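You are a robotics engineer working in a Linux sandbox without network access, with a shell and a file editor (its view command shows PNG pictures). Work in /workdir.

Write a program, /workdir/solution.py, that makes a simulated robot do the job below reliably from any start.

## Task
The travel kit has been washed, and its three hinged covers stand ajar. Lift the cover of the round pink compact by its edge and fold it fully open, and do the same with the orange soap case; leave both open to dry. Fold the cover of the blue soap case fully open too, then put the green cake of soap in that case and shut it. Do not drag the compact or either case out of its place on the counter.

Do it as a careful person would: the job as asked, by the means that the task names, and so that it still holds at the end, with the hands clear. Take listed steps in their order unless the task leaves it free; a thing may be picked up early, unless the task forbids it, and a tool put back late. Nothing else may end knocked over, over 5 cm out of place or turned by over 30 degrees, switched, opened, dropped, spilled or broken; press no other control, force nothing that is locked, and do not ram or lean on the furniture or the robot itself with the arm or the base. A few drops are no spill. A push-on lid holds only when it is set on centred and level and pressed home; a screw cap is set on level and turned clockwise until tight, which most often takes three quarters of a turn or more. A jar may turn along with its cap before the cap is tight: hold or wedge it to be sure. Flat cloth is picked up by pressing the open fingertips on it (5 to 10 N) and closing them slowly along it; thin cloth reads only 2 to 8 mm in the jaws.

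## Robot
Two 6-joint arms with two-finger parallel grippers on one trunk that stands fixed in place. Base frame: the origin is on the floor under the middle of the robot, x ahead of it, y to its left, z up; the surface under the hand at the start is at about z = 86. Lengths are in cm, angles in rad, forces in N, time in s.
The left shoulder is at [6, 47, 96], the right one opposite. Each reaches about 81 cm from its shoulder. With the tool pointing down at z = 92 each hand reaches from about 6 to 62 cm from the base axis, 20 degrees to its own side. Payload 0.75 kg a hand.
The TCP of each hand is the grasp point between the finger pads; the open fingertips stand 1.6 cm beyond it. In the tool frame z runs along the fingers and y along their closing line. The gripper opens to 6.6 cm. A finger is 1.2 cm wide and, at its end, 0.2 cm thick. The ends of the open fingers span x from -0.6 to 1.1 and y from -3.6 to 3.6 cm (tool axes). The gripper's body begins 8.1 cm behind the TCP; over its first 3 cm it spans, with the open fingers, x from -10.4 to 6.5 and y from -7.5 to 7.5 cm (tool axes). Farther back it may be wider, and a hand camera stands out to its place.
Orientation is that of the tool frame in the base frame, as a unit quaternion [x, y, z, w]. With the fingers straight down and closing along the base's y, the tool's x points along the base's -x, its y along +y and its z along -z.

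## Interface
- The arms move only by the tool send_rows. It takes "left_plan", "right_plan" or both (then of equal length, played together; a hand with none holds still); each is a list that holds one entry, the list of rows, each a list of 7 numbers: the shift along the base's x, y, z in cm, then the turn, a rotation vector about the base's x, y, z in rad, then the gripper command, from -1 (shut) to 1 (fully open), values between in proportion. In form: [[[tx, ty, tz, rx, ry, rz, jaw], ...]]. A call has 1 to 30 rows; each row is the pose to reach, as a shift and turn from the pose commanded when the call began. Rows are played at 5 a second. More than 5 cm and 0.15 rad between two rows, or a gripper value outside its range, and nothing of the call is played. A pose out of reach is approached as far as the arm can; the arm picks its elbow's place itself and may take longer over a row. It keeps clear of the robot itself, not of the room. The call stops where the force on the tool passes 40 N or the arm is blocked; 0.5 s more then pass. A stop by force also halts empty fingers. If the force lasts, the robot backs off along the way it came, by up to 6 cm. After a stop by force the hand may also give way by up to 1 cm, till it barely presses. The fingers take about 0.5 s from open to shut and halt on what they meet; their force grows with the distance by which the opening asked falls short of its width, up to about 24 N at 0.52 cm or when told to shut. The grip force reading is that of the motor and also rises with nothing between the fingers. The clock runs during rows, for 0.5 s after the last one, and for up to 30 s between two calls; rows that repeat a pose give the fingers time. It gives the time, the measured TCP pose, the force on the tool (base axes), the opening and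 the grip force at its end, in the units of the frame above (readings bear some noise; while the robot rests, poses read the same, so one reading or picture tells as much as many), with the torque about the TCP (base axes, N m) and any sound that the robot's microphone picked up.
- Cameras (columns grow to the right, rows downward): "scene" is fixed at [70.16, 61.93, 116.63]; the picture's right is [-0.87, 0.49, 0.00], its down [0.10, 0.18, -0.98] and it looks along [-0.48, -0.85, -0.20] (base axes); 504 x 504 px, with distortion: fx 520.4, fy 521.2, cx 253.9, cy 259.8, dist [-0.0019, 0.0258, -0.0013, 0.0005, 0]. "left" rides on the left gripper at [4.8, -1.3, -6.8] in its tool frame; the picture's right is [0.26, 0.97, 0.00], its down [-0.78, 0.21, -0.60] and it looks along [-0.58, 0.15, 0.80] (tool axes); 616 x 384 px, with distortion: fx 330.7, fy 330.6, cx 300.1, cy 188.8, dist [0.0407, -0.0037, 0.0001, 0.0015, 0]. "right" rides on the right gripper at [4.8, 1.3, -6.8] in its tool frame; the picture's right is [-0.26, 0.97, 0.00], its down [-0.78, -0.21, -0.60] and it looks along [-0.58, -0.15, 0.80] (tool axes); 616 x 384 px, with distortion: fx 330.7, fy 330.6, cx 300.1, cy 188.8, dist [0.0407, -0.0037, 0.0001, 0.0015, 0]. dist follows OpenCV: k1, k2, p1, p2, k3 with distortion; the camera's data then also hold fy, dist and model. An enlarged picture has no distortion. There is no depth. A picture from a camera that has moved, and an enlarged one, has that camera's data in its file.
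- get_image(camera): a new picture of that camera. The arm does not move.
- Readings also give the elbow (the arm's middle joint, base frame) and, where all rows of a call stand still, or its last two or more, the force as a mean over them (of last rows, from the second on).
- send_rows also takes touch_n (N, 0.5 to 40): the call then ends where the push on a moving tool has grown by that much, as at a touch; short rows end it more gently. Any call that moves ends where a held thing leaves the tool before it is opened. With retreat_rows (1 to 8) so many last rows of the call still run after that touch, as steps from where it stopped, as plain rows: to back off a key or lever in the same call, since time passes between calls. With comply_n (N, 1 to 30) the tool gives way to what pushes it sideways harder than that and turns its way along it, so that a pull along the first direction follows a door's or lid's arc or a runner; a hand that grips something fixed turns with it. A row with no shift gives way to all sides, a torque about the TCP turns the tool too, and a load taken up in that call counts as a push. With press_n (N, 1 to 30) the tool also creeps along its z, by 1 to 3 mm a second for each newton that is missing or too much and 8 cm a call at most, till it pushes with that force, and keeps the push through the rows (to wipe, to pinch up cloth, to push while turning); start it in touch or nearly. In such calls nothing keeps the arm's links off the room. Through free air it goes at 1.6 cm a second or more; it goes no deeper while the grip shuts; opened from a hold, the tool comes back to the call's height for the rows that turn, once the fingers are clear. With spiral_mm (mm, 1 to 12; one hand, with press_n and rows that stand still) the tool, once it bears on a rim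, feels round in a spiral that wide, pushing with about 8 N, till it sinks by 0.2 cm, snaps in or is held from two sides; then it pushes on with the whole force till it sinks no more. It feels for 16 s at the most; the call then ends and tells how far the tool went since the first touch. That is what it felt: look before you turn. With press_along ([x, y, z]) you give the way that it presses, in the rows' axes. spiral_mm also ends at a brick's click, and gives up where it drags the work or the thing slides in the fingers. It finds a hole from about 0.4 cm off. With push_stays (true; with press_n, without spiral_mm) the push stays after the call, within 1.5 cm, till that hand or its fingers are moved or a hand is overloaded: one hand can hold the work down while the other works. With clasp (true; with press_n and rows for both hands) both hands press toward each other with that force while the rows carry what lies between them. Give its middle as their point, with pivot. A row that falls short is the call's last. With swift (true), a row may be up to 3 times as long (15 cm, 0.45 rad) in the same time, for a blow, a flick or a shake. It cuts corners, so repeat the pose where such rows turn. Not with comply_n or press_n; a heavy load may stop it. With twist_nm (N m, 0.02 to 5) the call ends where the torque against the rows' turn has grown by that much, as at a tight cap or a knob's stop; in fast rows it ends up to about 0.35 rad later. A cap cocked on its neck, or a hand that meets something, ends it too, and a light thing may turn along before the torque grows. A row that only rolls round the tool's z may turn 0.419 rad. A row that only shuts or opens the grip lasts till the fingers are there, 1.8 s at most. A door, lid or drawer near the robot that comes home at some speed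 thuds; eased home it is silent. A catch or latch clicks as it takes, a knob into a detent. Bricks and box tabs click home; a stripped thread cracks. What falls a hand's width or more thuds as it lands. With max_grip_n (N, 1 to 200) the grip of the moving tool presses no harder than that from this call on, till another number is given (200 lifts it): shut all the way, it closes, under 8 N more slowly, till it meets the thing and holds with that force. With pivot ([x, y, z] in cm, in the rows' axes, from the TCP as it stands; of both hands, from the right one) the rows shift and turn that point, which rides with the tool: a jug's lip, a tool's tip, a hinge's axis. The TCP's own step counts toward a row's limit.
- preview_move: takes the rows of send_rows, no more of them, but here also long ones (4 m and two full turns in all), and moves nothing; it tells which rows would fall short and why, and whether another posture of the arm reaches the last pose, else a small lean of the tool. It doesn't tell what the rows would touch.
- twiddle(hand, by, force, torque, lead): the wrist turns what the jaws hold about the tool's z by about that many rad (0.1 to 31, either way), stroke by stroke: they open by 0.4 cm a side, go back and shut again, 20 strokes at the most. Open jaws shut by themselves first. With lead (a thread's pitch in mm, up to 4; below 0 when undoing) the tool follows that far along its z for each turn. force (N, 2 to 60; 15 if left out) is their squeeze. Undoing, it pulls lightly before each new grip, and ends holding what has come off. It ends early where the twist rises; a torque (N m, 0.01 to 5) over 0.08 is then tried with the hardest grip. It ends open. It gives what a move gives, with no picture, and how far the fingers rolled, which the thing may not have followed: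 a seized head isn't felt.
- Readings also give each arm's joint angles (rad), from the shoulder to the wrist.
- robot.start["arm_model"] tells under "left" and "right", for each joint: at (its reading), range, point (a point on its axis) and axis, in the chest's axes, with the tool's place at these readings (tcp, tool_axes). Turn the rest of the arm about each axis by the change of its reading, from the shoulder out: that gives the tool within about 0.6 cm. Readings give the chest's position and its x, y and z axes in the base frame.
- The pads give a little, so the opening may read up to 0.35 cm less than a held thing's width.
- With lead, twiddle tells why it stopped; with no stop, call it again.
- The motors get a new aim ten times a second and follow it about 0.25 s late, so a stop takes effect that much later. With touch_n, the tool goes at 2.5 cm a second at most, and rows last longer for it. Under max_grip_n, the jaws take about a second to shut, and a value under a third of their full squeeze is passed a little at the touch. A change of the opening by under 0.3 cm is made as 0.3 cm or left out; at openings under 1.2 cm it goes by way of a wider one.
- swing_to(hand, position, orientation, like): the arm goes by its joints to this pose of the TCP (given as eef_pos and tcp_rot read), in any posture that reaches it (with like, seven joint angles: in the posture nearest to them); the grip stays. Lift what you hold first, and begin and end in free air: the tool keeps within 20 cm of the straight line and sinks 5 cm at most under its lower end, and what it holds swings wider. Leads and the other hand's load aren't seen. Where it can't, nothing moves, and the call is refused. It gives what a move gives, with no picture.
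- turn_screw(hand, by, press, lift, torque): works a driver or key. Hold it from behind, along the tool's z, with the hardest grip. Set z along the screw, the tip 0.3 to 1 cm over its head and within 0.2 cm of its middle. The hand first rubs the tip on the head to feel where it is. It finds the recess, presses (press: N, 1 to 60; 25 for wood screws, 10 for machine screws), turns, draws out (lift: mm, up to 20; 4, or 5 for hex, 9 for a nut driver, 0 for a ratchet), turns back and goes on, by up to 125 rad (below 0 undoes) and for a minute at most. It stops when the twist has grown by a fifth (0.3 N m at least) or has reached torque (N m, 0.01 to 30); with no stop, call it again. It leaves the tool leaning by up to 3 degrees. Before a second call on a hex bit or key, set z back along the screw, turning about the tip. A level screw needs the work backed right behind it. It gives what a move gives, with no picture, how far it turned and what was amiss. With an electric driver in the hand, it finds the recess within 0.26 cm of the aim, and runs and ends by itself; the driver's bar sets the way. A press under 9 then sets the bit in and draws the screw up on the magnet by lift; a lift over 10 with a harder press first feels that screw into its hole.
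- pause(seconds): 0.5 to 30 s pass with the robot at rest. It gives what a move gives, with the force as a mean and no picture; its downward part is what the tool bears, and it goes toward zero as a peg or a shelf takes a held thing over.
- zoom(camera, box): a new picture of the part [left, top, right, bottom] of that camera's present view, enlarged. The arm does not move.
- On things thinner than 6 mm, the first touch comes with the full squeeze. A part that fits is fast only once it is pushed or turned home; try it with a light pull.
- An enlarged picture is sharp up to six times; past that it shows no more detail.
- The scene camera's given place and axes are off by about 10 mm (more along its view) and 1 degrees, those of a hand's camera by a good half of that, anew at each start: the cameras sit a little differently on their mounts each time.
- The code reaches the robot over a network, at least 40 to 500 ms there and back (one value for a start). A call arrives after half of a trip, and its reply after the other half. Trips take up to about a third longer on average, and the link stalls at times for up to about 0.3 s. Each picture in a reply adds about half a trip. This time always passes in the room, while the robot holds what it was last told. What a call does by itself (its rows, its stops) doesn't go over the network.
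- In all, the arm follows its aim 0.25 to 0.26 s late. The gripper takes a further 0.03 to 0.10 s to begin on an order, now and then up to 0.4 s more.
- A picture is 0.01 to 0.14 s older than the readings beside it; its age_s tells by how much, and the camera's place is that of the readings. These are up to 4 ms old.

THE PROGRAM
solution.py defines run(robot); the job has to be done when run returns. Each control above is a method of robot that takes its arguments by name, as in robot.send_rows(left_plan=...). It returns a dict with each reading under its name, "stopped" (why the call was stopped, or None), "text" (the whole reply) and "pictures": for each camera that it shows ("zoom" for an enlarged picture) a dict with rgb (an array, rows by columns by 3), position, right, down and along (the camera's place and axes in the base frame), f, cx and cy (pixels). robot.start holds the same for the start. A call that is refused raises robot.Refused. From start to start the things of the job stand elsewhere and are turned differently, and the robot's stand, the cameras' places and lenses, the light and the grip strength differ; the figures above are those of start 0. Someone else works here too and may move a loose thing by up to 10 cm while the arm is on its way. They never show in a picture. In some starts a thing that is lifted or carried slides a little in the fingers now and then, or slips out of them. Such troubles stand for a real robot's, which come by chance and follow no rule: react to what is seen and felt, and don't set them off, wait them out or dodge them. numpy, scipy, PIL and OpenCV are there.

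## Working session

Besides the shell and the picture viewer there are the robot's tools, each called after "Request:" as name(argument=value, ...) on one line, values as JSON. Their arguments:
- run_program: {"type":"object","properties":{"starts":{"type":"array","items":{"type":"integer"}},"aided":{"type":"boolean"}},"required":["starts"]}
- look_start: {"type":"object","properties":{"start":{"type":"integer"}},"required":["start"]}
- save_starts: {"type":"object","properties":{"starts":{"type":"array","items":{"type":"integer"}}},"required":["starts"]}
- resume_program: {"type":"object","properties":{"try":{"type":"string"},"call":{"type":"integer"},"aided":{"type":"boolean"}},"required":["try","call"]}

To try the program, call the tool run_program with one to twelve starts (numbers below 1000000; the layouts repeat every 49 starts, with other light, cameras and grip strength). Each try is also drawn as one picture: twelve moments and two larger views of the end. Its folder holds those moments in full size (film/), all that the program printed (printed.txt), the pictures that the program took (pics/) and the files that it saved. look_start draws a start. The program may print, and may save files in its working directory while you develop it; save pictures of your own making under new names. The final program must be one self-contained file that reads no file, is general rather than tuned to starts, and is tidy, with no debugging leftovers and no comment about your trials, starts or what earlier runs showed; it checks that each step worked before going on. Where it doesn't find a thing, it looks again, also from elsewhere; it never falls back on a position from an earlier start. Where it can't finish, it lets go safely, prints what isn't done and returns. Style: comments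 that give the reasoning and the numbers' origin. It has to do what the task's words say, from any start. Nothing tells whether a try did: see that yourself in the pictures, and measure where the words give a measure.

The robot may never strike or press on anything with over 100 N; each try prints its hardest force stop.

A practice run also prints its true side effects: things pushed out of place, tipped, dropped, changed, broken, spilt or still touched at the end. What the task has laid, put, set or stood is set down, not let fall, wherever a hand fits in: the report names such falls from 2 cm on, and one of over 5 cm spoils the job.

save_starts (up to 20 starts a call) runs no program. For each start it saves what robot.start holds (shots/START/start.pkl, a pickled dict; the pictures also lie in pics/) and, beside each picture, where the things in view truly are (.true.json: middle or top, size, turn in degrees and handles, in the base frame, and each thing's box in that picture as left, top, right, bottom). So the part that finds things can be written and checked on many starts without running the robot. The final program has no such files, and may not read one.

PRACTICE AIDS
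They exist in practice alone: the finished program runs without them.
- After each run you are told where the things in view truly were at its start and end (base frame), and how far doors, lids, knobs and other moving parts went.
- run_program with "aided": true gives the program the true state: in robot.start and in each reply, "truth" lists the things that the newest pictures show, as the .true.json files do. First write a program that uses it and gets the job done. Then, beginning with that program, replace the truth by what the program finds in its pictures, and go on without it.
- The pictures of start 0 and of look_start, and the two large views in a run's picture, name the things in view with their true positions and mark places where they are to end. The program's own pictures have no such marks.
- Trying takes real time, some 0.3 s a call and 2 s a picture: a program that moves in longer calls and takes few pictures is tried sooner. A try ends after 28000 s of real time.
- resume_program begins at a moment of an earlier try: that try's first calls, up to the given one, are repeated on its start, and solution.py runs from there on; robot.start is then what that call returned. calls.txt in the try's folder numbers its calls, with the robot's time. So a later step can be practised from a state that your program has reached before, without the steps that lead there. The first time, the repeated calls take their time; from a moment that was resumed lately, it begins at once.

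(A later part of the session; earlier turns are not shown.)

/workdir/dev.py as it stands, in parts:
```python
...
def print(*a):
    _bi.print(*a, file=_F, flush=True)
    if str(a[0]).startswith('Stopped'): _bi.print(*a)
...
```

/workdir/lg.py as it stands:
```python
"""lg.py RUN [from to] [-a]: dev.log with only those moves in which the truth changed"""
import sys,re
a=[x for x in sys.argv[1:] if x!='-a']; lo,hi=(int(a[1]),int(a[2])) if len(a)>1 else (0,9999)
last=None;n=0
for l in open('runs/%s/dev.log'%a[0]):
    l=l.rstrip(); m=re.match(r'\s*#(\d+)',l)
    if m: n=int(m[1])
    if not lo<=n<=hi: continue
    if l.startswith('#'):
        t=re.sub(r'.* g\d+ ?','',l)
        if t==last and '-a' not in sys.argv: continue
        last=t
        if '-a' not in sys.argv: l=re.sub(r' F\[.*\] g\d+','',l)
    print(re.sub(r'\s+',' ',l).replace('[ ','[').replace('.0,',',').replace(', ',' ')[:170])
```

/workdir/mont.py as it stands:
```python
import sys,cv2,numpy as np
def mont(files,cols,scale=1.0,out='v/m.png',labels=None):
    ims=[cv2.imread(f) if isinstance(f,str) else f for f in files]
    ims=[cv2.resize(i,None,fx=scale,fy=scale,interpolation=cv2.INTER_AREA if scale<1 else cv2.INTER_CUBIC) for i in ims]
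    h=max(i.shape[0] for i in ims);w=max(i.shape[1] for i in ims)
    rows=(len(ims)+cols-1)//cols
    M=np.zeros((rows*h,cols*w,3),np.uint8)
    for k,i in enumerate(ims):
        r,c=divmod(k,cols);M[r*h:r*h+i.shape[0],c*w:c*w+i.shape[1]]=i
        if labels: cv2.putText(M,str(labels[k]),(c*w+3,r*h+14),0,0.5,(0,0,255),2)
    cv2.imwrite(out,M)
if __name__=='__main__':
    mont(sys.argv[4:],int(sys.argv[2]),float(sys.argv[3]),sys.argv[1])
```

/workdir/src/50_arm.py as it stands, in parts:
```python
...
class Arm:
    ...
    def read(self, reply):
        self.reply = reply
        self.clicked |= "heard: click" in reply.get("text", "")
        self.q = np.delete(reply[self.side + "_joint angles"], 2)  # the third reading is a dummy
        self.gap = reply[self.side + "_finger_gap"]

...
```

Request:
run_program(starts=[2,3,4,5,6,7,8,9], aided=true)

```text
start 2: the program ran to its end; ended at 422 s after 214 calls; force stops 0; side effects: none; picture: runs/023_start2/film.png
truly, at the start (base frame, cm): compact lid middle [51.2, 0.0, 90.0], turned to 50.0 degrees (shut 0.0, open 125.0); soap case lid middle [61.1, 14.2, 91.5], turned to 29.8 degrees (shut 0.0, open 130.0); soap case lid middle [40.4, 33.0, 91.5], turned to 29.8 degrees (shut 0.0, open 130.0); cake of soap middle [35.9, 13.0, 87.3], turned 31.0 degrees; soap case middle [61.5, 14.8, 87.6], turned 145.0 degrees; silver bangle middle [57.6, -63.0, 86.6], turned 0.0 degrees; folded glasses middle [56.6, -47.0, 88.1], turned -85.0 degrees; soap case middle [39.7, 33.0, 87.6], turned -90.0 degrees; soaking bowl middle [56.9, -85.0, 90.0], turned -90.0 degrees; cleaner start button middle [67.3, -70.0, 88.6], slid to -0.0 (shut 0.0, open 0.3); tank lid middle [76.8, -63.0, 98.1],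 turned to -0.0 degrees (shut 0.0, open 105.0); ultrasonic cleaner middle [75.4, -63.0, 91.7], turned -90.0 degrees; sponge middle [45.0, -100.0, 87.6]; press stud middle [51.6, 41.5, 86.7], turned -96.0 degrees; powder compact middle [49.7, 0.0, 86.5], turned -90.0 degrees; press stud middle [51.5, 44.2, 86.7], turned -100.0 degrees
truly, at the end (base frame, cm): compact lid middle [55.4, 1.3, 89.9], turned to 123.3 degrees (shut 0.0, open 125.0); soap case lid middle [58.1, 9.7, 91.6], turned to 129.6 degrees (shut 0.0, open 130.0); soap case lid middle [45.8, 32.8, 91.6], turned to 130.0 degrees (shut 0.0, open 130.0); cake of soap middle [61.0, 15.0, 87.7], turned -28.0 degrees; soap case middle [61.1, 14.9, 87.6], turned 151.0 degrees; soap case middle [39.8, 32.8, 87.6], turned -90.0 degrees; stud tray middle [53.9, 43.0, 86.7], turned -90.0 degrees; folded glasses middle [56.6, -47.0, 88.1], turned -85.0 degrees; press lever middle [67.7, 34.0, 114.3], turned to -0.0 degrees (shut 0.0, open 38.0); silver bangle middle [57.6, -63.0, 86.6], turned 0.0 degrees; measuring jug middle [59.5, -25.0, 93.2], turned -60.0 degrees
truly, parts that move: compact lid turns from 0 (shut) to 125 (open) degrees: 50 at the start, 50 to 123.3 on the way, 123.3 at the end; soap case lid turns from 0 (shut) to 130 (open) degrees: 29.8 at the start, 29.8 to 29.8 on the way, 29.8 at the end; soap case lid turns from 0 (shut) to 130 (open) degrees: 29.8 at the start, 29.8 to 29.8 on the way, 29.8 at the end; cleaner start button slides from 0 (shut) to 3 (open) mm: -0 at the start, -0 to -0 on the way, -0 at the end; tank lid turns from 0 (shut) to 105 (open) degrees: -0 at the start, -0 to -0 on the way, -0 at the end; platform top drawer slides from 0 (shut) to 346 (open) mm: 0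 at the start, 0 to 0 on the way, 0 at the end; platform third drawer slides from 0 (shut) to 346 (open) mm: 0 at the start, 0 to 0 on the way, 0 at the end; peg jaw turns from 0 (shut) to 22 (open) degrees: -0 at the start, -0 to -0 on the way, -0 at the end
Stopped: the cover of the blue case stays at 129 degrees. Not done: shutting the blue case.

start 3: the program ran to its end; ended at 355 s after 211 calls; force stops 0; side effects: none; picture: runs/023_start3/film.png
truly, at the start (base frame, cm): compact lid middle [46.5, -16.3, 90.0], turned to 50.0 degrees (shut 0.0, open 125.0); soap case lid middle [49.6, 3.9, 91.5], turned to 29.8 degrees (shut 0.0, open 130.0); soap case lid middle [35.7, 16.7, 91.5], turned to 29.8 degrees (shut 0.0, open 130.0); cake of soap middle [33.6, -1.1, 87.3], turned 163.0 degrees; soap case middle [50.2, 3.5, 87.6], turned 52.0 degrees; soap case middle [35.0, 16.7, 87.6], turned -90.0 degrees; folded glasses middle [51.9, -63.3, 88.1], turned -85.0 degrees; silver bangle middle [52.9, -79.3, 86.6], turned 0.0 degrees; press stud middle [51.6, 16.5, 86.7], turned -96.0 degrees; press stud middle [51.5, 19.2, 86.7], turned -100.0 degrees; press stud middle [51.8, 21.8, 86.7], turned -88.0 degrees; press stud middle [54.1, 16.6, 86.7], turned -91.0 degrees; stud tray middle [53.9, 18.0, 86.7], turned -90.0 degrees; press stud middle [54.1, 19.4, 86.7], turned -100.0 degrees; press stud middle [54.2, 21.9, 86.7], turned -99.0 degrees; tailor chalk middle [49.9, 30.9, 86.3], turned 20.0 degrees
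truly, at the end (base frame, cm): compact lid middle [50.8, -15.8, 89.8], turned to 124.5 degrees (shut 0.0, open 125.0); soap case lid middle [49.1, 2.9, 89.8], turned to -0.0 degrees (shut 0.0, open 130.0); soap case lid middle [41.2, 16.7, 91.6], turned to 130.0 degrees (shut 0.0, open 130.0); cake of soap middle [49.2, 2.9, 87.7], turned -132.0 degrees; soap case middle [49.1, 2.9, 87.6], turned 47.0 degrees; measuring jug middle [54.9, -41.3, 93.2], turned -60.0 degrees; folded glasses middle [51.9, -63.3, 88.1], turned -85.0 degrees; soap case middle [35.1, 16.7, 87.6], turned -90.0 degrees
truly, parts that move: compact lid turns from 0 (shut) to 125 (open) degrees: 50 at the start, 49.9 to 124.5 on the way, 124.5 at the end; soap case lid turns from 0 (shut) to 130 (open) degrees: 29.8 at the start, 29.8 to 43.3 on the way, 43.3 at the end; soap case lid turns from 0 (shut) to 130 (open) degrees: 29.8 at the start, 29.8 to 61.4 on the way, 61.4 at the end; platform top drawer slides from 0 (shut) to 346 (open) mm: 0 at the start, 0 to 0 on the way, 0 at the end; soap case lid turns from 0 (shut) to 130 (open) degrees: 29.8 at the start, 29.8 to 29.8 on the way, 29.8 at the end; soap case lid turns from 0 (shut) to 130 (open) degrees: 35.5 at the start, 35.5 to 35.5 on the way, 35.5 at the end; soap case lid turns from 0 (shut) to 130 (open) degrees: 37 at the start, 37 to 130 on the way, 130 at the end; soap case lid turns from 0 (shut) to 130 (open) degrees: 62.2 at the start, 62.2 to 62.2 on the way, 62.2 at the end

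start 4: the program ran to its end; ended at 406 s after 206 calls; force stops 0; side effects: none; picture: runs/023_start4/film.png
truly, at the start (base frame, cm): compact lid middle [46.5, -31.2, 90.0], turned to 50.0 degrees (shut 0.0, open 125.0); soap case lid middle [45.2, -13.2, 91.5], turned to 29.8 degrees (shut 0.0, open 130.0); soap case lid middle [35.7, 1.8, 91.5], turned to 29.8 degrees (shut 0.0, open 130.0); cake of soap middle [23.8, -26.8, 87.3], turned -53.0 degrees; soap case middle [45.3, -13.9, 87.6], turned 6.0 degrees; thimble middle [48.9, 45.0, 87.1], turned 0.0 degrees; powder compact middle [45.0, -31.2, 86.5], turned -90.0 degrees; thread spool middle [50.9, 39.0, 88.6], turned 0.0 degrees; leather tab middle [51.9, 55.0, 86.2], turned -86.0 degrees; tailor chalk middle [49.9, 30.9, 86.3], turned 20.0 degrees; thread spool middle [58.9, 40.0, 88.6], turned 0.0 degrees; leather tab middle [58.9, 56.0, 86.2], turned -86.0 degrees; bobbin middle [58.9, 33.0, 86.6], turned 0.0 degrees; measuring jug middle [54.9, -56.2, 93.2], turned -60.0 degrees; soap case middle [35.0, 1.8, 87.6], turned -90.0 degrees
truly, at the end (base frame, cm): compact lid middle [50.9, -30.9, 89.8], turned to 125.0 degrees (shut 0.0, open 125.0); soap case lid middle [45.5, -14.3, 89.8], turned to -0.0 degrees (shut 0.0, open 130.0); soap case lid middle [40.9, 1.7, 91.6], turned to 130.0 degrees (shut 0.0, open 130.0); cake of soap middle [45.4, -14.2, 87.7], turned 6.0 degrees; soap case middle [45.5, -14.3, 87.6], turned 6.0 degrees; thimble middle [48.9, 45.0, 87.1], turned 0.0 degrees; measuring jug middle [54.9, -56.2, 93.2], turned -60.0 degrees; thread spool middle [50.9, 39.0, 88.6], turned 0.0 degrees; powder compact middle [45.1, -31.0, 86.5], turned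 -89.0 degrees; leather tab middle [51.9, 55.0, 86.2], turned -86.0 degrees; tailor chalk middle [49.9, 30.9, 86.3], turned 20.0 degrees; thread spool middle [58.9, 40.0, 88.6], turned 0.0 degrees; leather tab middle [58.9, 56.0, 86.2], turned -86.0 degrees; bobbin middle [58.9, 33.0, 86.6], turned 0.0 degrees
truly, parts that move: compact lid turns from 0 (shut) to 125 (open) degrees: 50 at the start, 49.9 to 125 on the way, 125 at the end; soap case lid turns from 0 (shut) to 130 (open) degrees: 29.8 at the start, 29.8 to 29.8 on the way, 29.8 at the end; soap case lid turns from 0 (shut) to 130 (open) degrees: 29.8 at the start, 29.8 to 29.8 on the way, 29.8 at the end; platform top drawer slides from 0 (shut) to 346 (open) mm: 0 at the start, 0 to 0 on the way, 0 at the end; press lever turns from 0 (shut) to 38 (open) degrees: -0 at the start, -0 to -0 on the way, -0 at the end; soap case lid turns from 0 (shut) to 130 (open) degrees: 29.8 at the start, 29.8 to 29.8 on the way, 29.8 at the end; soap case lid turns from 0 (shut) to 130 (open) degrees: 38.4 at the start, 38.4 to 38.4 on the way, 38.4 at the end; soap case lid turns from 0 (shut) to 130 (open) degrees: 38.4 at the start, 38.4 to 60.3 on the way, 60.3 at the end

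start 5: the program ran to its end; ended at 385 s after 205 calls; force stops 0; side effects: none; picture: runs/023_start5/film.png
truly, at the start (base frame, cm): compact lid middle [46.5, -13.6, 90.0], turned to 50.0 degrees (shut 0.0, open 125.0); soap case lid middle [47.9, 2.5, 91.5], turned to 29.8 degrees (shut 0.0, open 130.0); soap case lid middle [35.7, 19.4, 91.5], turned to 29.8 degrees (shut 0.0, open 130.0); cake of soap middle [25.5, 0.4, 87.3], turned 110.0 degrees; soap case middle [47.2, 2.5, 87.6], turned -91.0 degrees; soap case middle [35.0, 19.4, 87.6], turned -90.0 degrees; powder compact middle [45.0, -13.6, 86.5], turned -90.0 degrees; press stud middle [51.6, 21.5, 86.7], turned -96.0 degrees; press stud middle [51.5, 24.2, 86.7], turned -100.0 degrees; press stud middle [54.1, 21.6, 86.7], turned -91.0 degrees; press stud middle [51.8, 26.8, 86.7], turned -88.0 degrees; stud tray middle [53.9, 23.0, 86.7], turned -90.0 degrees; press stud middle [54.1, 24.4, 86.7], turned -100.0 degrees; press stud middle [54.2, 26.9, 86.7], turned -99.0 degrees; measuring jug middle [54.9, -38.6, 93.2], turned -60.0 degrees; dosing cup middle [64.9, -22.6, 89.0], turned 0.0 degrees
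truly, at the end (base frame, cm): compact lid middle [50.8, -13.1, 89.8], turned to 125.0 degrees (shut 0.0, open 125.0); soap case lid middle [47.4, 2.6, 89.8], turned to -0.0 degrees (shut 0.0, open 130.0); soap case lid middle [40.8, 19.5, 91.6], turned to 130.0 degrees (shut 0.0, open 130.0); cake of soap middle [47.4, 2.8, 87.7], turned 90.0 degrees; soap case middle [47.4, 2.6, 87.6], turned -91.0 degrees; measuring jug middle [54.9, -38.6, 93.2], turned -60.0 degrees; folded glasses middle [51.9, -60.6, 88.1], turned -85.0 degrees; soap case middle [34.8, 19.4, 87.6], turned -89.0 degrees; press stud middle [51.8, 26.8, 86.7], turned -88.0 degrees; press stud middle [51.5, 24.2, 86.7], turned -100.0 degrees; press stud middle [54.2, 26.9, 86.7], turned -99.0 degrees; press stud middle [54.1, 24.4, 86.7], turned -100.0 degrees; press stud middle [51.6, 21.5, 86.7], turned -96.0 degrees
truly, parts that move: compact lid turns from 0 (shut) to 125 (open) degrees: 50 at the start, 49.9 to 125 on the way, 125 at the end; soap case lid turns from 0 (shut) to 130 (open) degrees: 29.8 at the start, 29.8 to 41.5 on the way, 41.5 at the end; soap case lid turns from 0 (shut) to 130 (open) degrees: 29.8 at the start, 29.8 to 29.8 on the way, 29.8 at the end; platform top drawer slides from 0 (shut) to 346 (open) mm: 0 at the start, 0 to 0 on the way, 0 at the end; peg jaw turns from 0 (shut) to 22 (open) degrees: -0 at the start, -0 to -0 on the way, -0 at the end; peg jaw turns from 0 (shut) to 22 (open) degrees: -0 at the start, -0 to -0 on the way, -0 at the end; peg jaw turns from 0 (shut) to 22 (open) degrees: -0 at the start, -0 to -0 on the way, -0 at the end; soap case lid turns from 0 (shut) to 130 (open) degrees: 29.8 at the start, 29.8 to 61.2 on the way, 61.2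 at the end

start 6: the program ran to its end; ended at 370 s after 213 calls; force stops 0; side effects: none; picture: runs/023_start6/film.png
truly, at the start (base frame, cm): compact lid middle [58.3, -25.0, 90.0], turned to 50.0 degrees (shut 0.0, open 125.0); soap case lid middle [59.1, -2.7, 91.5], turned to 29.8 degrees (shut 0.0, open 130.0); soap case lid middle [47.5, 8.0, 91.5], turned to 29.8 degrees (shut 0.0, open 130.0); cake of soap middle [38.7, -13.0, 87.3], turned -118.0 degrees; soap case middle [58.4, -2.6, 87.6], turned -100.0 degrees; soap case middle [46.8, 8.0, 87.6], turned -90.0 degrees; press stud middle [56.6, 16.5, 86.7], turned -96.0 degrees; press stud middle [56.5, 19.2, 86.7], turned -100.0 degrees; powder compact middle [56.8, -25.0, 86.5], turned -90.0 degrees; press stud middle [56.8, 21.8, 86.7], turned -88.0 degrees; press stud middle [59.1, 16.6, 86.7], turned -91.0 degrees; stud tray middle [58.9, 18.0, 86.7], turned -90.0 degrees; press stud middle [59.1, 19.4, 86.7], turned -100.0 degrees; press stud middle [59.2, 21.9, 86.7], turned -99.0 degrees; tailor chalk middle [54.9, 30.9, 86.3], turned 20.0 degrees
truly, at the end (base frame, cm): compact lid middle [62.6, -24.3, 89.8], turned to 125.0 degrees (shut 0.0, open 125.0); soap case lid middle [58.2, -2.4, 89.8], turned to -0.0 degrees (shut 0.0, open 130.0); soap case lid middle [53.1, 8.2, 91.6], turned to 130.0 degrees (shut 0.0, open 130.0); cake of soap middle [58.6, -2.2, 87.7], turned -106.0 degrees; soap case middle [58.2, -2.4, 87.6], turned -100.0 degrees; thimble middle [53.9, 45.0, 87.1], turned 0.0 degrees; thread spool middle [55.9, 39.0, 88.6], turned 0.0 degrees; leather tab middle [56.9, 55.0, 86.2], turned -86.0 degrees; tailor chalk middle [54.9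, 30.9, 86.3], turned 20.0 degrees; measuring jug middle [66.6, -50.0, 93.2], turned -60.0 degrees
truly, parts that move: compact lid turns from 0 (shut) to 125 (open) degrees: 50 at the start, 50 to 125 on the way, 125 at the end; soap case lid turns from 0 (shut) to 130 (open) degrees: 29.8 at the start, 29.8 to 29.8 on the way, 29.8 at the end; soap case lid turns from 0 (shut) to 130 (open) degrees: 29.8 at the start, 29.8 to 38.2 on the way, 38.2 at the end; press lever turns from 0 (shut) to 38 (open) degrees: -0 at the start, -0 to -0 on the way, -0 at the end; platform top drawer slides from 0 (shut) to 346 (open) mm: 0 at the start, 0 to 0 on the way, 0 at the end; peg jaw turns from 0 (shut) to 22 (open) degrees: -0 at the start, -0 to -0 on the way, -0 at the end; platform third drawer slides from 0 (shut) to 346 (open) mm: 0 at the start, 0 to 0 on the way, 0 at the end; soap case lid turns from 0 (shut) to 130 (open) degrees: 29.8 at the start, 29.8 to 29.8 on the way, 29.8 at the end

start 7: the program ran to its end; ended at 323 s after 179 calls; force stops 0; side effects: none; picture: runs/023_start7/film.png
truly, at the start (base frame, cm): compact lid middle [51.5, -14.1, 90.0], turned to 50.0 degrees (shut 0.0, open 125.0); soap case lid middle [58.4, 1.8, 91.5], turned to 29.8 degrees (shut 0.0, open 130.0); soap case lid middle [40.7, 18.9, 91.5], turned to 29.8 degrees (shut 0.0, open 130.0); cake of soap middle [37.3, -10.5, 87.3], turned -131.0 degrees; soap case middle [57.9, 1.3, 87.6], turned -50.0 degrees; soap case middle [40.0, 18.9, 87.6], turned -90.0 degrees; powder compact middle [50.0, -14.1, 86.5], turned -90.0 degrees; press stud middle [56.6, 16.5, 86.7], turned -96.0 degrees; press stud middle [56.5, 19.2, 86.7], turned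 -100.0 degrees; press stud middle [56.8, 21.8, 86.7], turned -88.0 degrees; press stud middle [59.1, 16.6, 86.7], turned -91.0 degrees; stud tray middle [58.9, 18.0, 86.7], turned -90.0 degrees; press stud middle [59.1, 19.4, 86.7], turned -100.0 degrees; press stud middle [59.2, 21.9, 86.7], turned -99.0 degrees; tailor chalk middle [54.9, 30.9, 86.3], turned 20.0 degrees; thread spool middle [55.9, 39.0, 88.6], turned 0.0 degrees
truly, at the end (base frame, cm): compact lid middle [55.6, -13.4, 89.8], turned to 125.0 degrees (shut 0.0, open 125.0); soap case lid middle [59.9, 2.4, 92.5], turned to 57.8 degrees (shut 0.0, open 130.0); soap case lid middle [46.1, 18.7, 91.6], turned to 130.0 degrees (shut 0.0, open 130.0); cake of soap middle [37.3, -10.5, 87.3], turned -131.0 degrees; soap case middle [58.2, 1.4, 87.6], turned -59.0 degrees; thimble middle [53.9, 45.0, 87.1], turned 0.0 degrees; thread spool middle [55.9, 39.0, 88.6], turned 0.0 degrees; measuring jug middle [59.9, -39.1, 93.2], turned -60.0 degrees; soap case middle [40.1, 18.7, 87.6], turned -90.0 degrees; leather tab middle [56.9, 55.0, 86.2], turned -86.0 degrees; folded glasses middle [56.9, -61.1, 88.1], turned -85.0 degrees; tailor chalk middle [54.9, 30.9, 86.3], turned 20.0 degrees
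truly, parts that move: compact lid turns from 0 (shut) to 125 (open) degrees: 50 at the start, 50 to 125 on the way, 125 at the end; soap case lid turns from 0 (shut) to 130 (open) degrees: 29.8 at the start, 29.8 to 29.8 on the way, 29.8 at the end; soap case lid turns from 0 (shut) to 130 (open) degrees: 29.8 at the start, 29.8 to 29.8 on the way, 29.8 at the end; platform top drawer slides from 0 (shut) to 346 (open) mm: 0 at the start, 0 to 0 on the way, 0 at the end; press lever turns from 0 (shut) to 38 (open) degrees: -0 at the start, -0 to -0 on the way, -0 at the end; platform third drawer slides from 0 (shut) to 346 (open) mm: 0 at the start, 0 to 0 on the way, 0 at the end; soap case lid turns from 0 (shut) to 130 (open) degrees: 39.6 at the start, 39.6 to 65.6 on the way, 65.6 at the end; soap case lid turns from 0 (shut) to 130 (open) degrees: 62.5 at the start, 62.5 to 62.5 on the way, 62.5 at the end
Stopped: the cover of the blue case stays at 58 degrees. Not done: opening the blue case, putting the soap in, shutting the blue case.

start 8: the program ran to its end; ended at 525 s after 261 calls; force stops 0; side effects: none; picture: runs/023_start8/film.png
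truly, at the start (base frame, cm): compact lid middle [46.5, -15.5, 90.0], turned to 50.0 degrees (shut 0.0, open 125.0); soap case lid middle [52.7, 9.4, 91.5], turned to 29.8 degrees (shut 0.0, open 130.0); soap case lid middle [35.7, 17.5, 91.5], turned to 29.8 degrees (shut 0.0, open 130.0); cake of soap middle [35.3, 1.8, 87.3], turned 179.0 degrees; soap case middle [53.1, 8.8, 87.6], turned 31.0 degrees; soap case middle [35.0, 17.5, 87.6], turned -90.0 degrees; powder compact middle [45.0, -15.5, 86.5], turned -90.0 degrees; press stud middle [51.6, 21.5, 86.7], turned -96.0 degrees; press stud middle [51.5, 24.2, 86.7], turned -100.0 degrees; press stud middle [51.8, 26.8, 86.7], turned -88.0 degrees; press stud middle [54.1, 21.6, 86.7], turned -91.0 degrees; stud tray middle [53.9, 23.0, 86.7], turned -90.0 degrees; press stud middle [54.1, 24.4, 86.7], turned -100.0 degrees; press stud middle [54.2, 26.9, 86.7], turned -99.0 degrees; tailor chalk middle [49.9, 35.9, 86.3], turned 20.0 degrees; press lever middle [67.7, 14.0, 114.3], turned to -0.0 degrees (shut 0.0, open 38.0)
truly, at the end (base frame, cm): compact lid middle [50.9, -14.9, 89.8], turned to 125.0 degrees (shut 0.0, open 125.0); soap case lid middle [53.4, 8.8, 89.8], turned to -0.0 degrees (shut 0.0, open 130.0); soap case lid middle [40.6, 17.5, 91.6], turned to 130.0 degrees (shut 0.0, open 130.0); cake of soap middle [53.3, 8.5, 87.7], turned -172.0 degrees; soap case middle [53.4, 8.8, 87.6], turned 8.0 degrees; thread spool middle [50.9, 44.0, 88.6], turned 0.0 degrees; thimble middle [48.9, 50.0, 87.1], turned 0.0 degrees; measuring jug middle [54.9, -40.5, 93.2], turned -60.0 degrees; tailor chalk middle [49.9, 35.9, 86.3], turned 20.0 degrees; folded glasses middle [51.9, -62.5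, 88.1], turned -85.0 degrees; soap case middle [34.6, 17.6, 87.6], turned -91.0 degrees; press stud middle [51.8, 26.8, 86.7], turned -88.0 degrees; bobbin middle [58.9, 38.0, 86.6], turned 0.0 degrees; press stud middle [51.5, 24.2, 86.7], turned -100.0 degrees; press stud middle [54.2, 26.9, 86.7], turned -99.0 degrees; press stud middle [54.1, 24.4, 86.7], turned -100.0 degrees
truly, parts that move: compact lid turns from 0 (shut) to 125 (open) degrees: 50 at the start, 50 to 125 on the way, 125 at the end; soap case lid turns from 0 (shut) to 130 (open) degrees: 29.8 at the start, 29.8 to 29.8 on the way, 29.8 at the end; soap case lid turns from 0 (shut) to 130 (open) degrees: 29.8 at the start, 29.8 to 29.8 on the way, 29.8 at the end; press lever turns from 0 (shut) to 38 (open) degrees: -0 at the start, -0 to -0 on the way, -0 at the end; peg jaw turns from 0 (shut) to 22 (open) degrees: -0 at the start, -0 to -0 on the way, -0 at the end; platform third drawer slides from 0 (shut) to 346 (open) mm: 0 at the start, 0 to 0 on the way, 0 at the end; peg jaw turns from 0 (shut) to 22 (open) degrees: -0 at the start, -0 to -0 on the way, -0 at the end; peg jaw turns from 0 (shut) to 22 (open) degrees: -0 at the start, -0 to -0 on the way, -0 at the end

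start 9: the program ran to its end; ended at 448 s after 235 calls; force stops 0; side effects: none; picture: runs/023_start9/film.png
truly, at the start (base frame, cm): compact lid middle [35.6, -20.0, 90.0], turned to 50.0 degrees (shut 0.0, open 125.0); soap case lid middle [36.1, 5.9, 91.5], turned to 29.8 degrees (shut 0.0, open 130.0); soap case lid middle [24.8, 13.0, 91.5], turned to 29.8 degrees (shut 0.0, open 130.0); cake of soap middle [24.3, -3.0, 87.3], turned -49.0 degrees; soap case middle [35.5, 6.2, 87.6], turned -116.0 degrees; soap case middle [24.1, 13.0, 87.6], turned -90.0 degrees; powder compact middle [34.1, -20.0, 86.5], turned -90.0 degrees; press stud middle [51.6, 21.5, 86.7], turned -96.0 degrees; press stud middle [51.5, 24.2, 86.7], turned -100.0 degrees; press stud middle [54.1, 21.6, 86.7], turned -91.0 degrees; press stud middle [51.8, 26.8, 86.7], turned -88.0 degrees; stud tray middle [53.9, 23.0, 86.7], turned -90.0 degrees; press stud middle [54.1, 24.4, 86.7], turned -100.0 degrees; press stud middle [54.2, 26.9, 86.7], turned -99.0 degrees; dosing cup middle [54.0, -29.0, 89.0], turned 0.0 degrees; measuring jug middle [44.0, -45.0, 93.2], turned -60.0 degrees
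truly, at the end (base frame, cm): compact lid middle [39.9, -20.2, 89.8], turned to 125.0 degrees (shut 0.0, open 125.0); soap case lid middle [35.8, 5.7, 89.8], turned to -0.0 degrees (shut 0.0, open 130.0); soap case lid middle [30.3, 12.6, 91.6], turned to 130.0 degrees (shut 0.0, open 130.0); cake of soap middle [35.8, 5.6, 87.7], turned -111.0 degrees; soap case middle [35.8, 5.7, 87.6], turned -111.0 degrees; measuring jug middle [44.0, -45.0, 93.2], turned -60.0 degrees; folded glasses middle [41.0, -67.0, 88.1], turned -85.0 degrees; powder compact middle [34.2, -20.0, 86.5], turned -92.0 degrees; dosing cup middle [54.0, -29.0, 89.0], turned 0.0 degrees; press stud middle [51.5, 24.2, 86.7], turned -100.0 degrees; soap case middle [24.3, 12.7, 87.6], turned -91.0 degrees
truly, parts that move: compact lid turns from 0 (shut) to 125 (open) degrees: 50 at the start, 50 to 125 on the way, 125 at the end; soap case lid turns from 0 (shut) to 130 (open) degrees: 29.8 at the start, 29.8 to 29.8 on the way, 29.8 at the end; soap case lid turns from 0 (shut) to 130 (open) degrees: 29.8 at the start, 29.8 to 29.8 on the way, 29.8 at the end; platform top drawer slides from 0 (shut) to 346 (open) mm: 0 at the start, 0 to 0 on the way, 0 at the end; soap case lid turns from 0 (shut) to 130 (open) degrees: 29.8 at the start, 29.8 to 29.8 on the way, 29.8 at the end; soap case lid turns from 0 (shut) to 130 (open) degrees: 29.8 at the start, 29.8 to 59.7 on the way, 59.7 at the end; soap case lid turns from 0 (shut) to 130 (open) degrees: 40.5 at the start, 40.5 to 130 on the way, 130 at the end; soap case lid turns from 0 (shut) to 130 (open) degrees: 62.8 at the start, 62.8 to 62.8 on the way, 62.8 at the end
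```

```bash
cd /workdir && cat > sm.py <<'E'
"""sm.py RUNPREFIX [starts] [-b]: one line per stroke (-b: only blue/soap/odd ones)"""
import sys,re,glob,numpy as np
a=[x for x in sys.argv[1:] if x[0]!='-']
for d in sorted(glob.glob('runs/%s_start*'%a[0]),key=lambda d:int(d.split('start')[1])):
    if a[1:] and d.split('start')[1] not in a[1:]: continue
    B=('\n'+open(d+'/dev.log').read()).split('\nplan ')[1:];out=[]
    for b in B:
        L=b.split('\n');mv=[l for l in L if l.startswith('#')]
        T=[[[float(x) for x in p.split()] for p in re.sub(r'.* g\d+ ?','',l).split('|')[:-1]] for l in mv];T=[t for t in T if t and all(t)]
        h=re.sub(r'[\[\]]|\.(?=[\s\]])','',L[0]).replace('case ','').replace('pink ','').split();soap=h[0]=='soap'
        s='#%s %s %s %s'%(mv[0].split()[0][1:] if mv else '',h[0][:4],h[1][0],' '.join(h[3:] if soap else h[2:6] if len(h)<12 else h[2:7]))
        odd=False
        if T:
            t0,t1=np.array(T[0][-1]),np.array(T[-1][-1]);dd=np.hypot(*(t1-t0)[:2]);dy=(t1[3]-t0[3]+180)%360-180
            s+=' a%.0f>%.0f d%.1f y%.0f'%(t0[5],t1[5],dd,dy);tl=max(t[-1][4] for t in T)
            if tl>3: s+=' TILT%d'%tl
            odd=dd>0.8 or abs(dy)>6 or tl>3 or (abs(t1[5]-t0[5])<10 and not soap)
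            if soap: s+=' soap@%s'%(np.array(T[-1][0])[:5]-np.r_[t1[:2],0,t1[3],0]).round(1).tolist()
            elif len(h)<12:
                ez=[int(re.search(r'e\[(.*?)\]',l)[1].split()[2]) for l in mv if ' g' in l and 'gap 6.6' not in l]
                if len(ez)>5: s+=' ez%d'%np.median(ez[3:-2])
        lost=len(re.findall(r'view \d+ .* LOST',b));el=len(re.findall(r'entry \d+ .* LOST',b))
        s+=' LOST%d'%lost*(lost>0)+' el%d'%el*(el>0)+' STOP%d'%b.count('STOP')*('STOP' in b)+' thud'*('thud' in b)
        for l in L:
            if l.startswith(('carry','soap in','Stopped','blocked')): s+=' <%s>'%l[:70]
        if odd or lost or 'STOP' in s or '<b' in s or '<c' in s or '<S' in s or '-b' not in sys.argv: out.append(s)
    print(d[5:],len(B),'plans');print('\n'.join('   '+s for s in out)) if out else 0
E
python3 sm.py 023
```

```text
023_start2 13 plans
   #23 comp r 0 -1 -1 56 a50>123 d0.3 y10 ez9
   #52 oran l 0 -1 1 6 a30>61 d0.1 y0 ez7
   #78 oran l 3 -1 1 6 a61>130 d0.1 y0 TILT4 ez7
   #106 blue l 1 -1 -1 49 a30>65 d0.2 y2 ez7
   #131 blue l 5 -1 -1 54 a65>130 d0.7 y4 TILT4 ez7
   #157 soap l 0.31 direct a130>130 d0.1 y0 soap@[-0.1, 0.1, 87.7, -179.0, 0.0] <soap in case 0.47 0.000>
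   #181 blue l 114 66 -20 6.6 0 a130>130 d0.0 y0 LOST1
   #183 blue l 96 69 -20 6.6 0 a130>130 d0.0 y0 LOST1
   #185 blue l 114 66 -20 6.6 0 a130>130 d0.0 y0 LOST1
   #187 blue l 102 62 0 6.6 0 a130>130 d0.0 y0 LOST1
   #198 blue l 114 66 -20 6.6 0 a130>130 d0.0 y0 LOST1
   #200 blue l 102 62 0 6.6 0 a130>130 d0.0 y0 LOST1
   #211 blue l 114 66 -20 6.6 0 a130>130 d0.0 y0 LOST1 <Stopped: the cover of the blue case stays at 129 degrees. Not done: sh>
023_start3 8 plans
   #23 comp r 0 -1 -1 56 a50>124 d0.2 y3 ez10
   #51 oran l 0 1 1 0 a30>61 d0.0 y0 ez7
   #76 oran l 3 1 1 6 a61>130 d0.1 y0 TILT4 ez7
   #102 blue r 1 1 1 42 a30>67 d0.2 y-1 ez7
   #130 blue r 6 1 1 61 a67>130 d1.3 y-4 ez5
   #160 soap r 0.53 direct a130>130 d0.0 y0 soap@[0.1, 0.0, 87.7, -179.0, 0.0] <soap in case 0.46 0.000>
   #185 blue r 252 69 180 6.6 0 a130>56 d0.0 y0
   #197 blue r 300 57 200 0 0 a56>-0 d0.0 y0
023_start4 8 plans
   #23 comp r 0 -1 -1 44 a50>125 d0.2 y1 ez10
   #51 oran l 0 1 1 0 a30>60 d0.2 y-1 ez9
   #76 oran l 3 1 1 6 a60>130 d0.2 y0 TILT4 ez9
   #102 blue r 0 1 1 12 a30>62 d0.1 y0 ez8
   #126 blue r 3 1 1 6 a62>130 d0.2 y0 TILT5 ez7
   #152 soap r 0.05 direct a130>130 d0.1 y0 soap@[-0.1, 0.1, 87.7, 0.0, 0.0] <soap in case 0.45 0.000>
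   #175 blue r 276 72 200 6.6 3.3 a130>53 d0.0 y0
   #186 blue r 264 69 180 0 0 a53>-0 d0.0 y0 el2
023_start5 8 plans
   #24 comp r 0 -1 -1 56 a50>125 d0.1 y5 ez9
   #53 oran l 0 1 1 0 a30>61 d0.1 y0 ez7
   #78 oran l 3 1 1 0 a61>130 d0.2 y1 TILT5 ez7
   #103 blue l 0 1 1 12 a30>60 d0.1 y0 ez8
   #126 blue l 4 1 1 21 a60>130 d0.2 y0 TILT4 ez7
   #154 soap l 0.37 direct a130>130 d0.1 y0 soap@[0.0, 0.2, 87.7, 181.0, 0.0] <soap in case 0.46 0.000>
   #179 blue l 276 69 160 6.6 0 a130>59 d0.0 y0
   #191 blue l 342 51 160 0 0 a59>-0 d0.0 y0
023_start6 8 plans
   #23 comp r 0 -1 -1 44 a50>125 d0.3 y5 ez9
   #52 oran l 0 -1 1 6 a30>58 d0.3 y1 ez8
   #77 oran l 3 1 1 0 a58>130 d0.1 y1 TILT4 ez7
   #106 blue r 1 -1 -1 28 a30>64 d0.3 y2 ez7
   #132 blue r 4 -1 -1 49 a64>130 d0.2 y-1 ez7
   #159 soap r 1.78 direct a130>130 d0.1 y-1 soap@[0.4, 0.2, 87.7, -6.0, 0.0] <soap in case 0.41 0.000>
   #182 blue r 78 69 -20 6.6 -3.7 a130>55 d0.0 y0
   #193 blue r 72 66 200 0 0 a55>-0 d0.0 y0 el2
023_start7 10 plans
   #23 comp r 0 -1 -1 56 a50>125 d0.1 y7 ez7
   #52 oran l 0 -1 1 6 a30>61 d0.1 y0 ez8
   #77 oran l 3 -1 1 6 a61>130 d0.1 y0 TILT4 ez7
   #102 blue l 1 1 1 49 a30>58 d0.3 y-9 ez9
   #126 blue l 4 1 1 56 a58>58 d0.0 y0 LOST1
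   #135 blue l 4 1 1 56 a58>58 d0.0 y0 LOST1
   #144 blue l 4 1 1 56 a58>58 d0.0 y0 LOST1
   #153 blue l 4 1 1 56 a58>58 d0.0 y0 LOST1
   #162 blue l 4 1 1 56 a58>58 d0.0 y0 LOST1
   #171 blue l 4 1 1 56 a58>58 d0.0 y0 LOST1 <Stopped: the cover of the blue case stays at 58 degrees. Not done: ope>
023_start8 10 plans
   #23 comp r 0 -1 -1 56 a50>125 d0.1 y5 ez7
   #51 oran l 0 -1 1 6 a30>62 d0.3 y0 ez7
   #76 oran l 3 1 1 0 a62>130 d0.1 y0 TILT4 ez7
   #103 blue r 1 1 1 49 a30>54 d0.8 y-11 ez9
   #131 blue l 6 1 1 89 a54>130 d0.9 y-12 TILT4 ez7
   #163 soap l 0.35 direct a130>130 d0.0 y0 soap@[-19.8, -7.2, 87.3, -187.0, 0.0] STOP1 <carry stopped in row 4 (left hand): the held thing left the tool; the > <soap in case 0.00 0.000>
   #185 soap l 0.35 direct a130>130 d0.0 y0 soap@[-14.2, -3.8, 87.3, -184.0, 0.0] STOP1 <carry stopped in row 12 (left hand): the held thing left the tool; the> <soap in case 0.00 0.000>
   #208 soap l 0.35 direct a130>130 d0.0 y0 soap@[-0.1, -0.3, 87.7, -180.0, 0.0] <soap in case 0.45 0.000>
   #231 blue l 192 57 20 6.6 0 a130>55 d0.0 y0
   #245 blue l 276 51 20 0 0 a55>-0 d0.0 y0
023_start9 9 plans
   #23 comp r 0 1 -1 44 a50>125 d0.1 y-2 ez7
   #50 oran l 0 1 -1 12 a30>60 d0.4 y0 ez8
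   #77 oran l 3 1 1 0 a60>130 d0.0 y-1 TILT4 ez7
   #104 blue r 1 -1 -1 49 a30>65 d0.3 y1 ez7
   #131 blue r 5 -1 -1 47 a65>130 d0.8 y5 ez6
   #158 soap r 0.80 direct a130>130 d0.0 y0 soap@[-11.5, -9.5, 87.3, 58.0, 0.0] STOP1 <carry stopped in row 4 (right hand): the held thing left the tool; the> <soap in case 0.00 0.000>
   #181 soap r 0.75 direct a130>130 d0.0 y0 soap@[0.0, -0.1, 87.7, 0.0, 0.0] <soap in case 0.46 0.000>
   #207 blue r 108 57 180 6.6 0 a130>56 d0.0 y0
   #219 blue r 102 69 200 0 0 a56>-0 d0.1 y0
```

```bash
cd /workdir && python3 lg.py 023_start2 176 190 | grep view;  python3 lg.py 023_start7 120 136 | grep view; ls runs/023_start2/ov* | tail -22 | head -8;  ls runs/023_start7/ov* | tail -25 | head -5
```

```text
 #180 view 27 blue case q 0.84 seen 0.85 est [60.73 15.12 151.61 129.78] chg [0.11 0. 0. ] true [61.1 14.9 87.6 151 0 129.6]
 #182 view 28 blue case LOST est [60.73 15.12 151.61 129.78] chg true [61.1 14.9 87.6 151 0 129.6]
 #182 view 28 blue case q 0.60 seen 1.00 est [61.3 16.02 164.49 129.54] chg [0.06 0.04 0.09] true [61.1 14.9 87.6 151 0 129.6]
 #184 view 29 blue case LOST est [61.3 16.02 164.49 129.54] chg true [61.1 14.9 87.6 151 0 129.6]
 #184 view 29 blue case q 0.61 seen 0.79 est [60.67 15.06 151.29 129.37] chg [-0.04 -0.04 0.01] true [61.1 14.9 87.6 151 0 129.6]
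 #186 view 30 blue case LOST est [60.67 15.06 151.29 129.37] chg true [61.1 14.9 87.6 151 0 129.6]
 #186 view 30 blue case q 0.55 seen 1.00 est [61.37 16. 164.58 129.36] chg [0.04 0.01 0.06] true [61.1 14.9 87.6 151 0 129.6]
 #188 view 31 blue case LOST est [61.37 16. 164.58 129.36] chg true [61.1 14.9 87.6 151 0 129.6]
 #125 view 19 blue case q 0.69 seen 0.98 est [58.35 1.39 -59.07 58.78] chg [0.27 0.06 0. ] true [58.2 1.4 87.6 -59 0 57.8]
 #127 view 20 blue case LOST est [58.35 1.39 -59.07 58.78] chg true [58.2 1.4 87.6 -59 0 57.8]
 #129 view 21 blue case q 0.90 seen 1.00 est [58.42 1.35 -58.69 58.38] chg [0.17 0.11 -0.06] true [58.2 1.4 87.6 -59 0 57.8]
 #131 view 22 blue case q 0.82 seen 1.00 est [58.46 1.39 -58.95 58.19] chg [0.16 0.21 0.05] true [58.2 1.4 87.6 -59 0 57.8]
 #133 view 23 blue case q 0.92 seen 1.00 est [58.43 1.4 -59.09 58.1 ] chg [-0.08 0.01 -0.02] true [58.2 1.4 87.6 -59 0 57.8]
 #136 view 24 blue case LOST est [58.43 1.4 -59.09 58.1 ] chg true [58.2 1.4 87.6 -59 0 57.8]
runs/023_start2/ov19_blue.jpg
runs/023_start2/ov20_blue.jpg
runs/023_start2/ov21_blue.jpg
runs/023_start2/ov22_blue.jpg
runs/023_start2/ov23_blue.jpg
runs/023_start2/ov24_soap.jpg
runs/023_start2/ov25_soap.jpg
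runs/023_start2/ov26_hand.jpg
runs/023_start7/ov19_blue.jpg
runs/023_start7/ov20_blue.jpg
runs/023_start7/ov21_blue.jpg
runs/023_start7/ov22_blue.jpg
runs/023_start7/ov23_blue.jpg
```

```bash
cd /workdir && python3 mont.py v/m.png 2 1 runs/023_start2/ov28_blue.jpg runs/023_start2/ov29_blue.jpg runs/023_start7/ov20_blue.jpg runs/023_start7/ov19_blue.jpg
```

```text
(no output)
```

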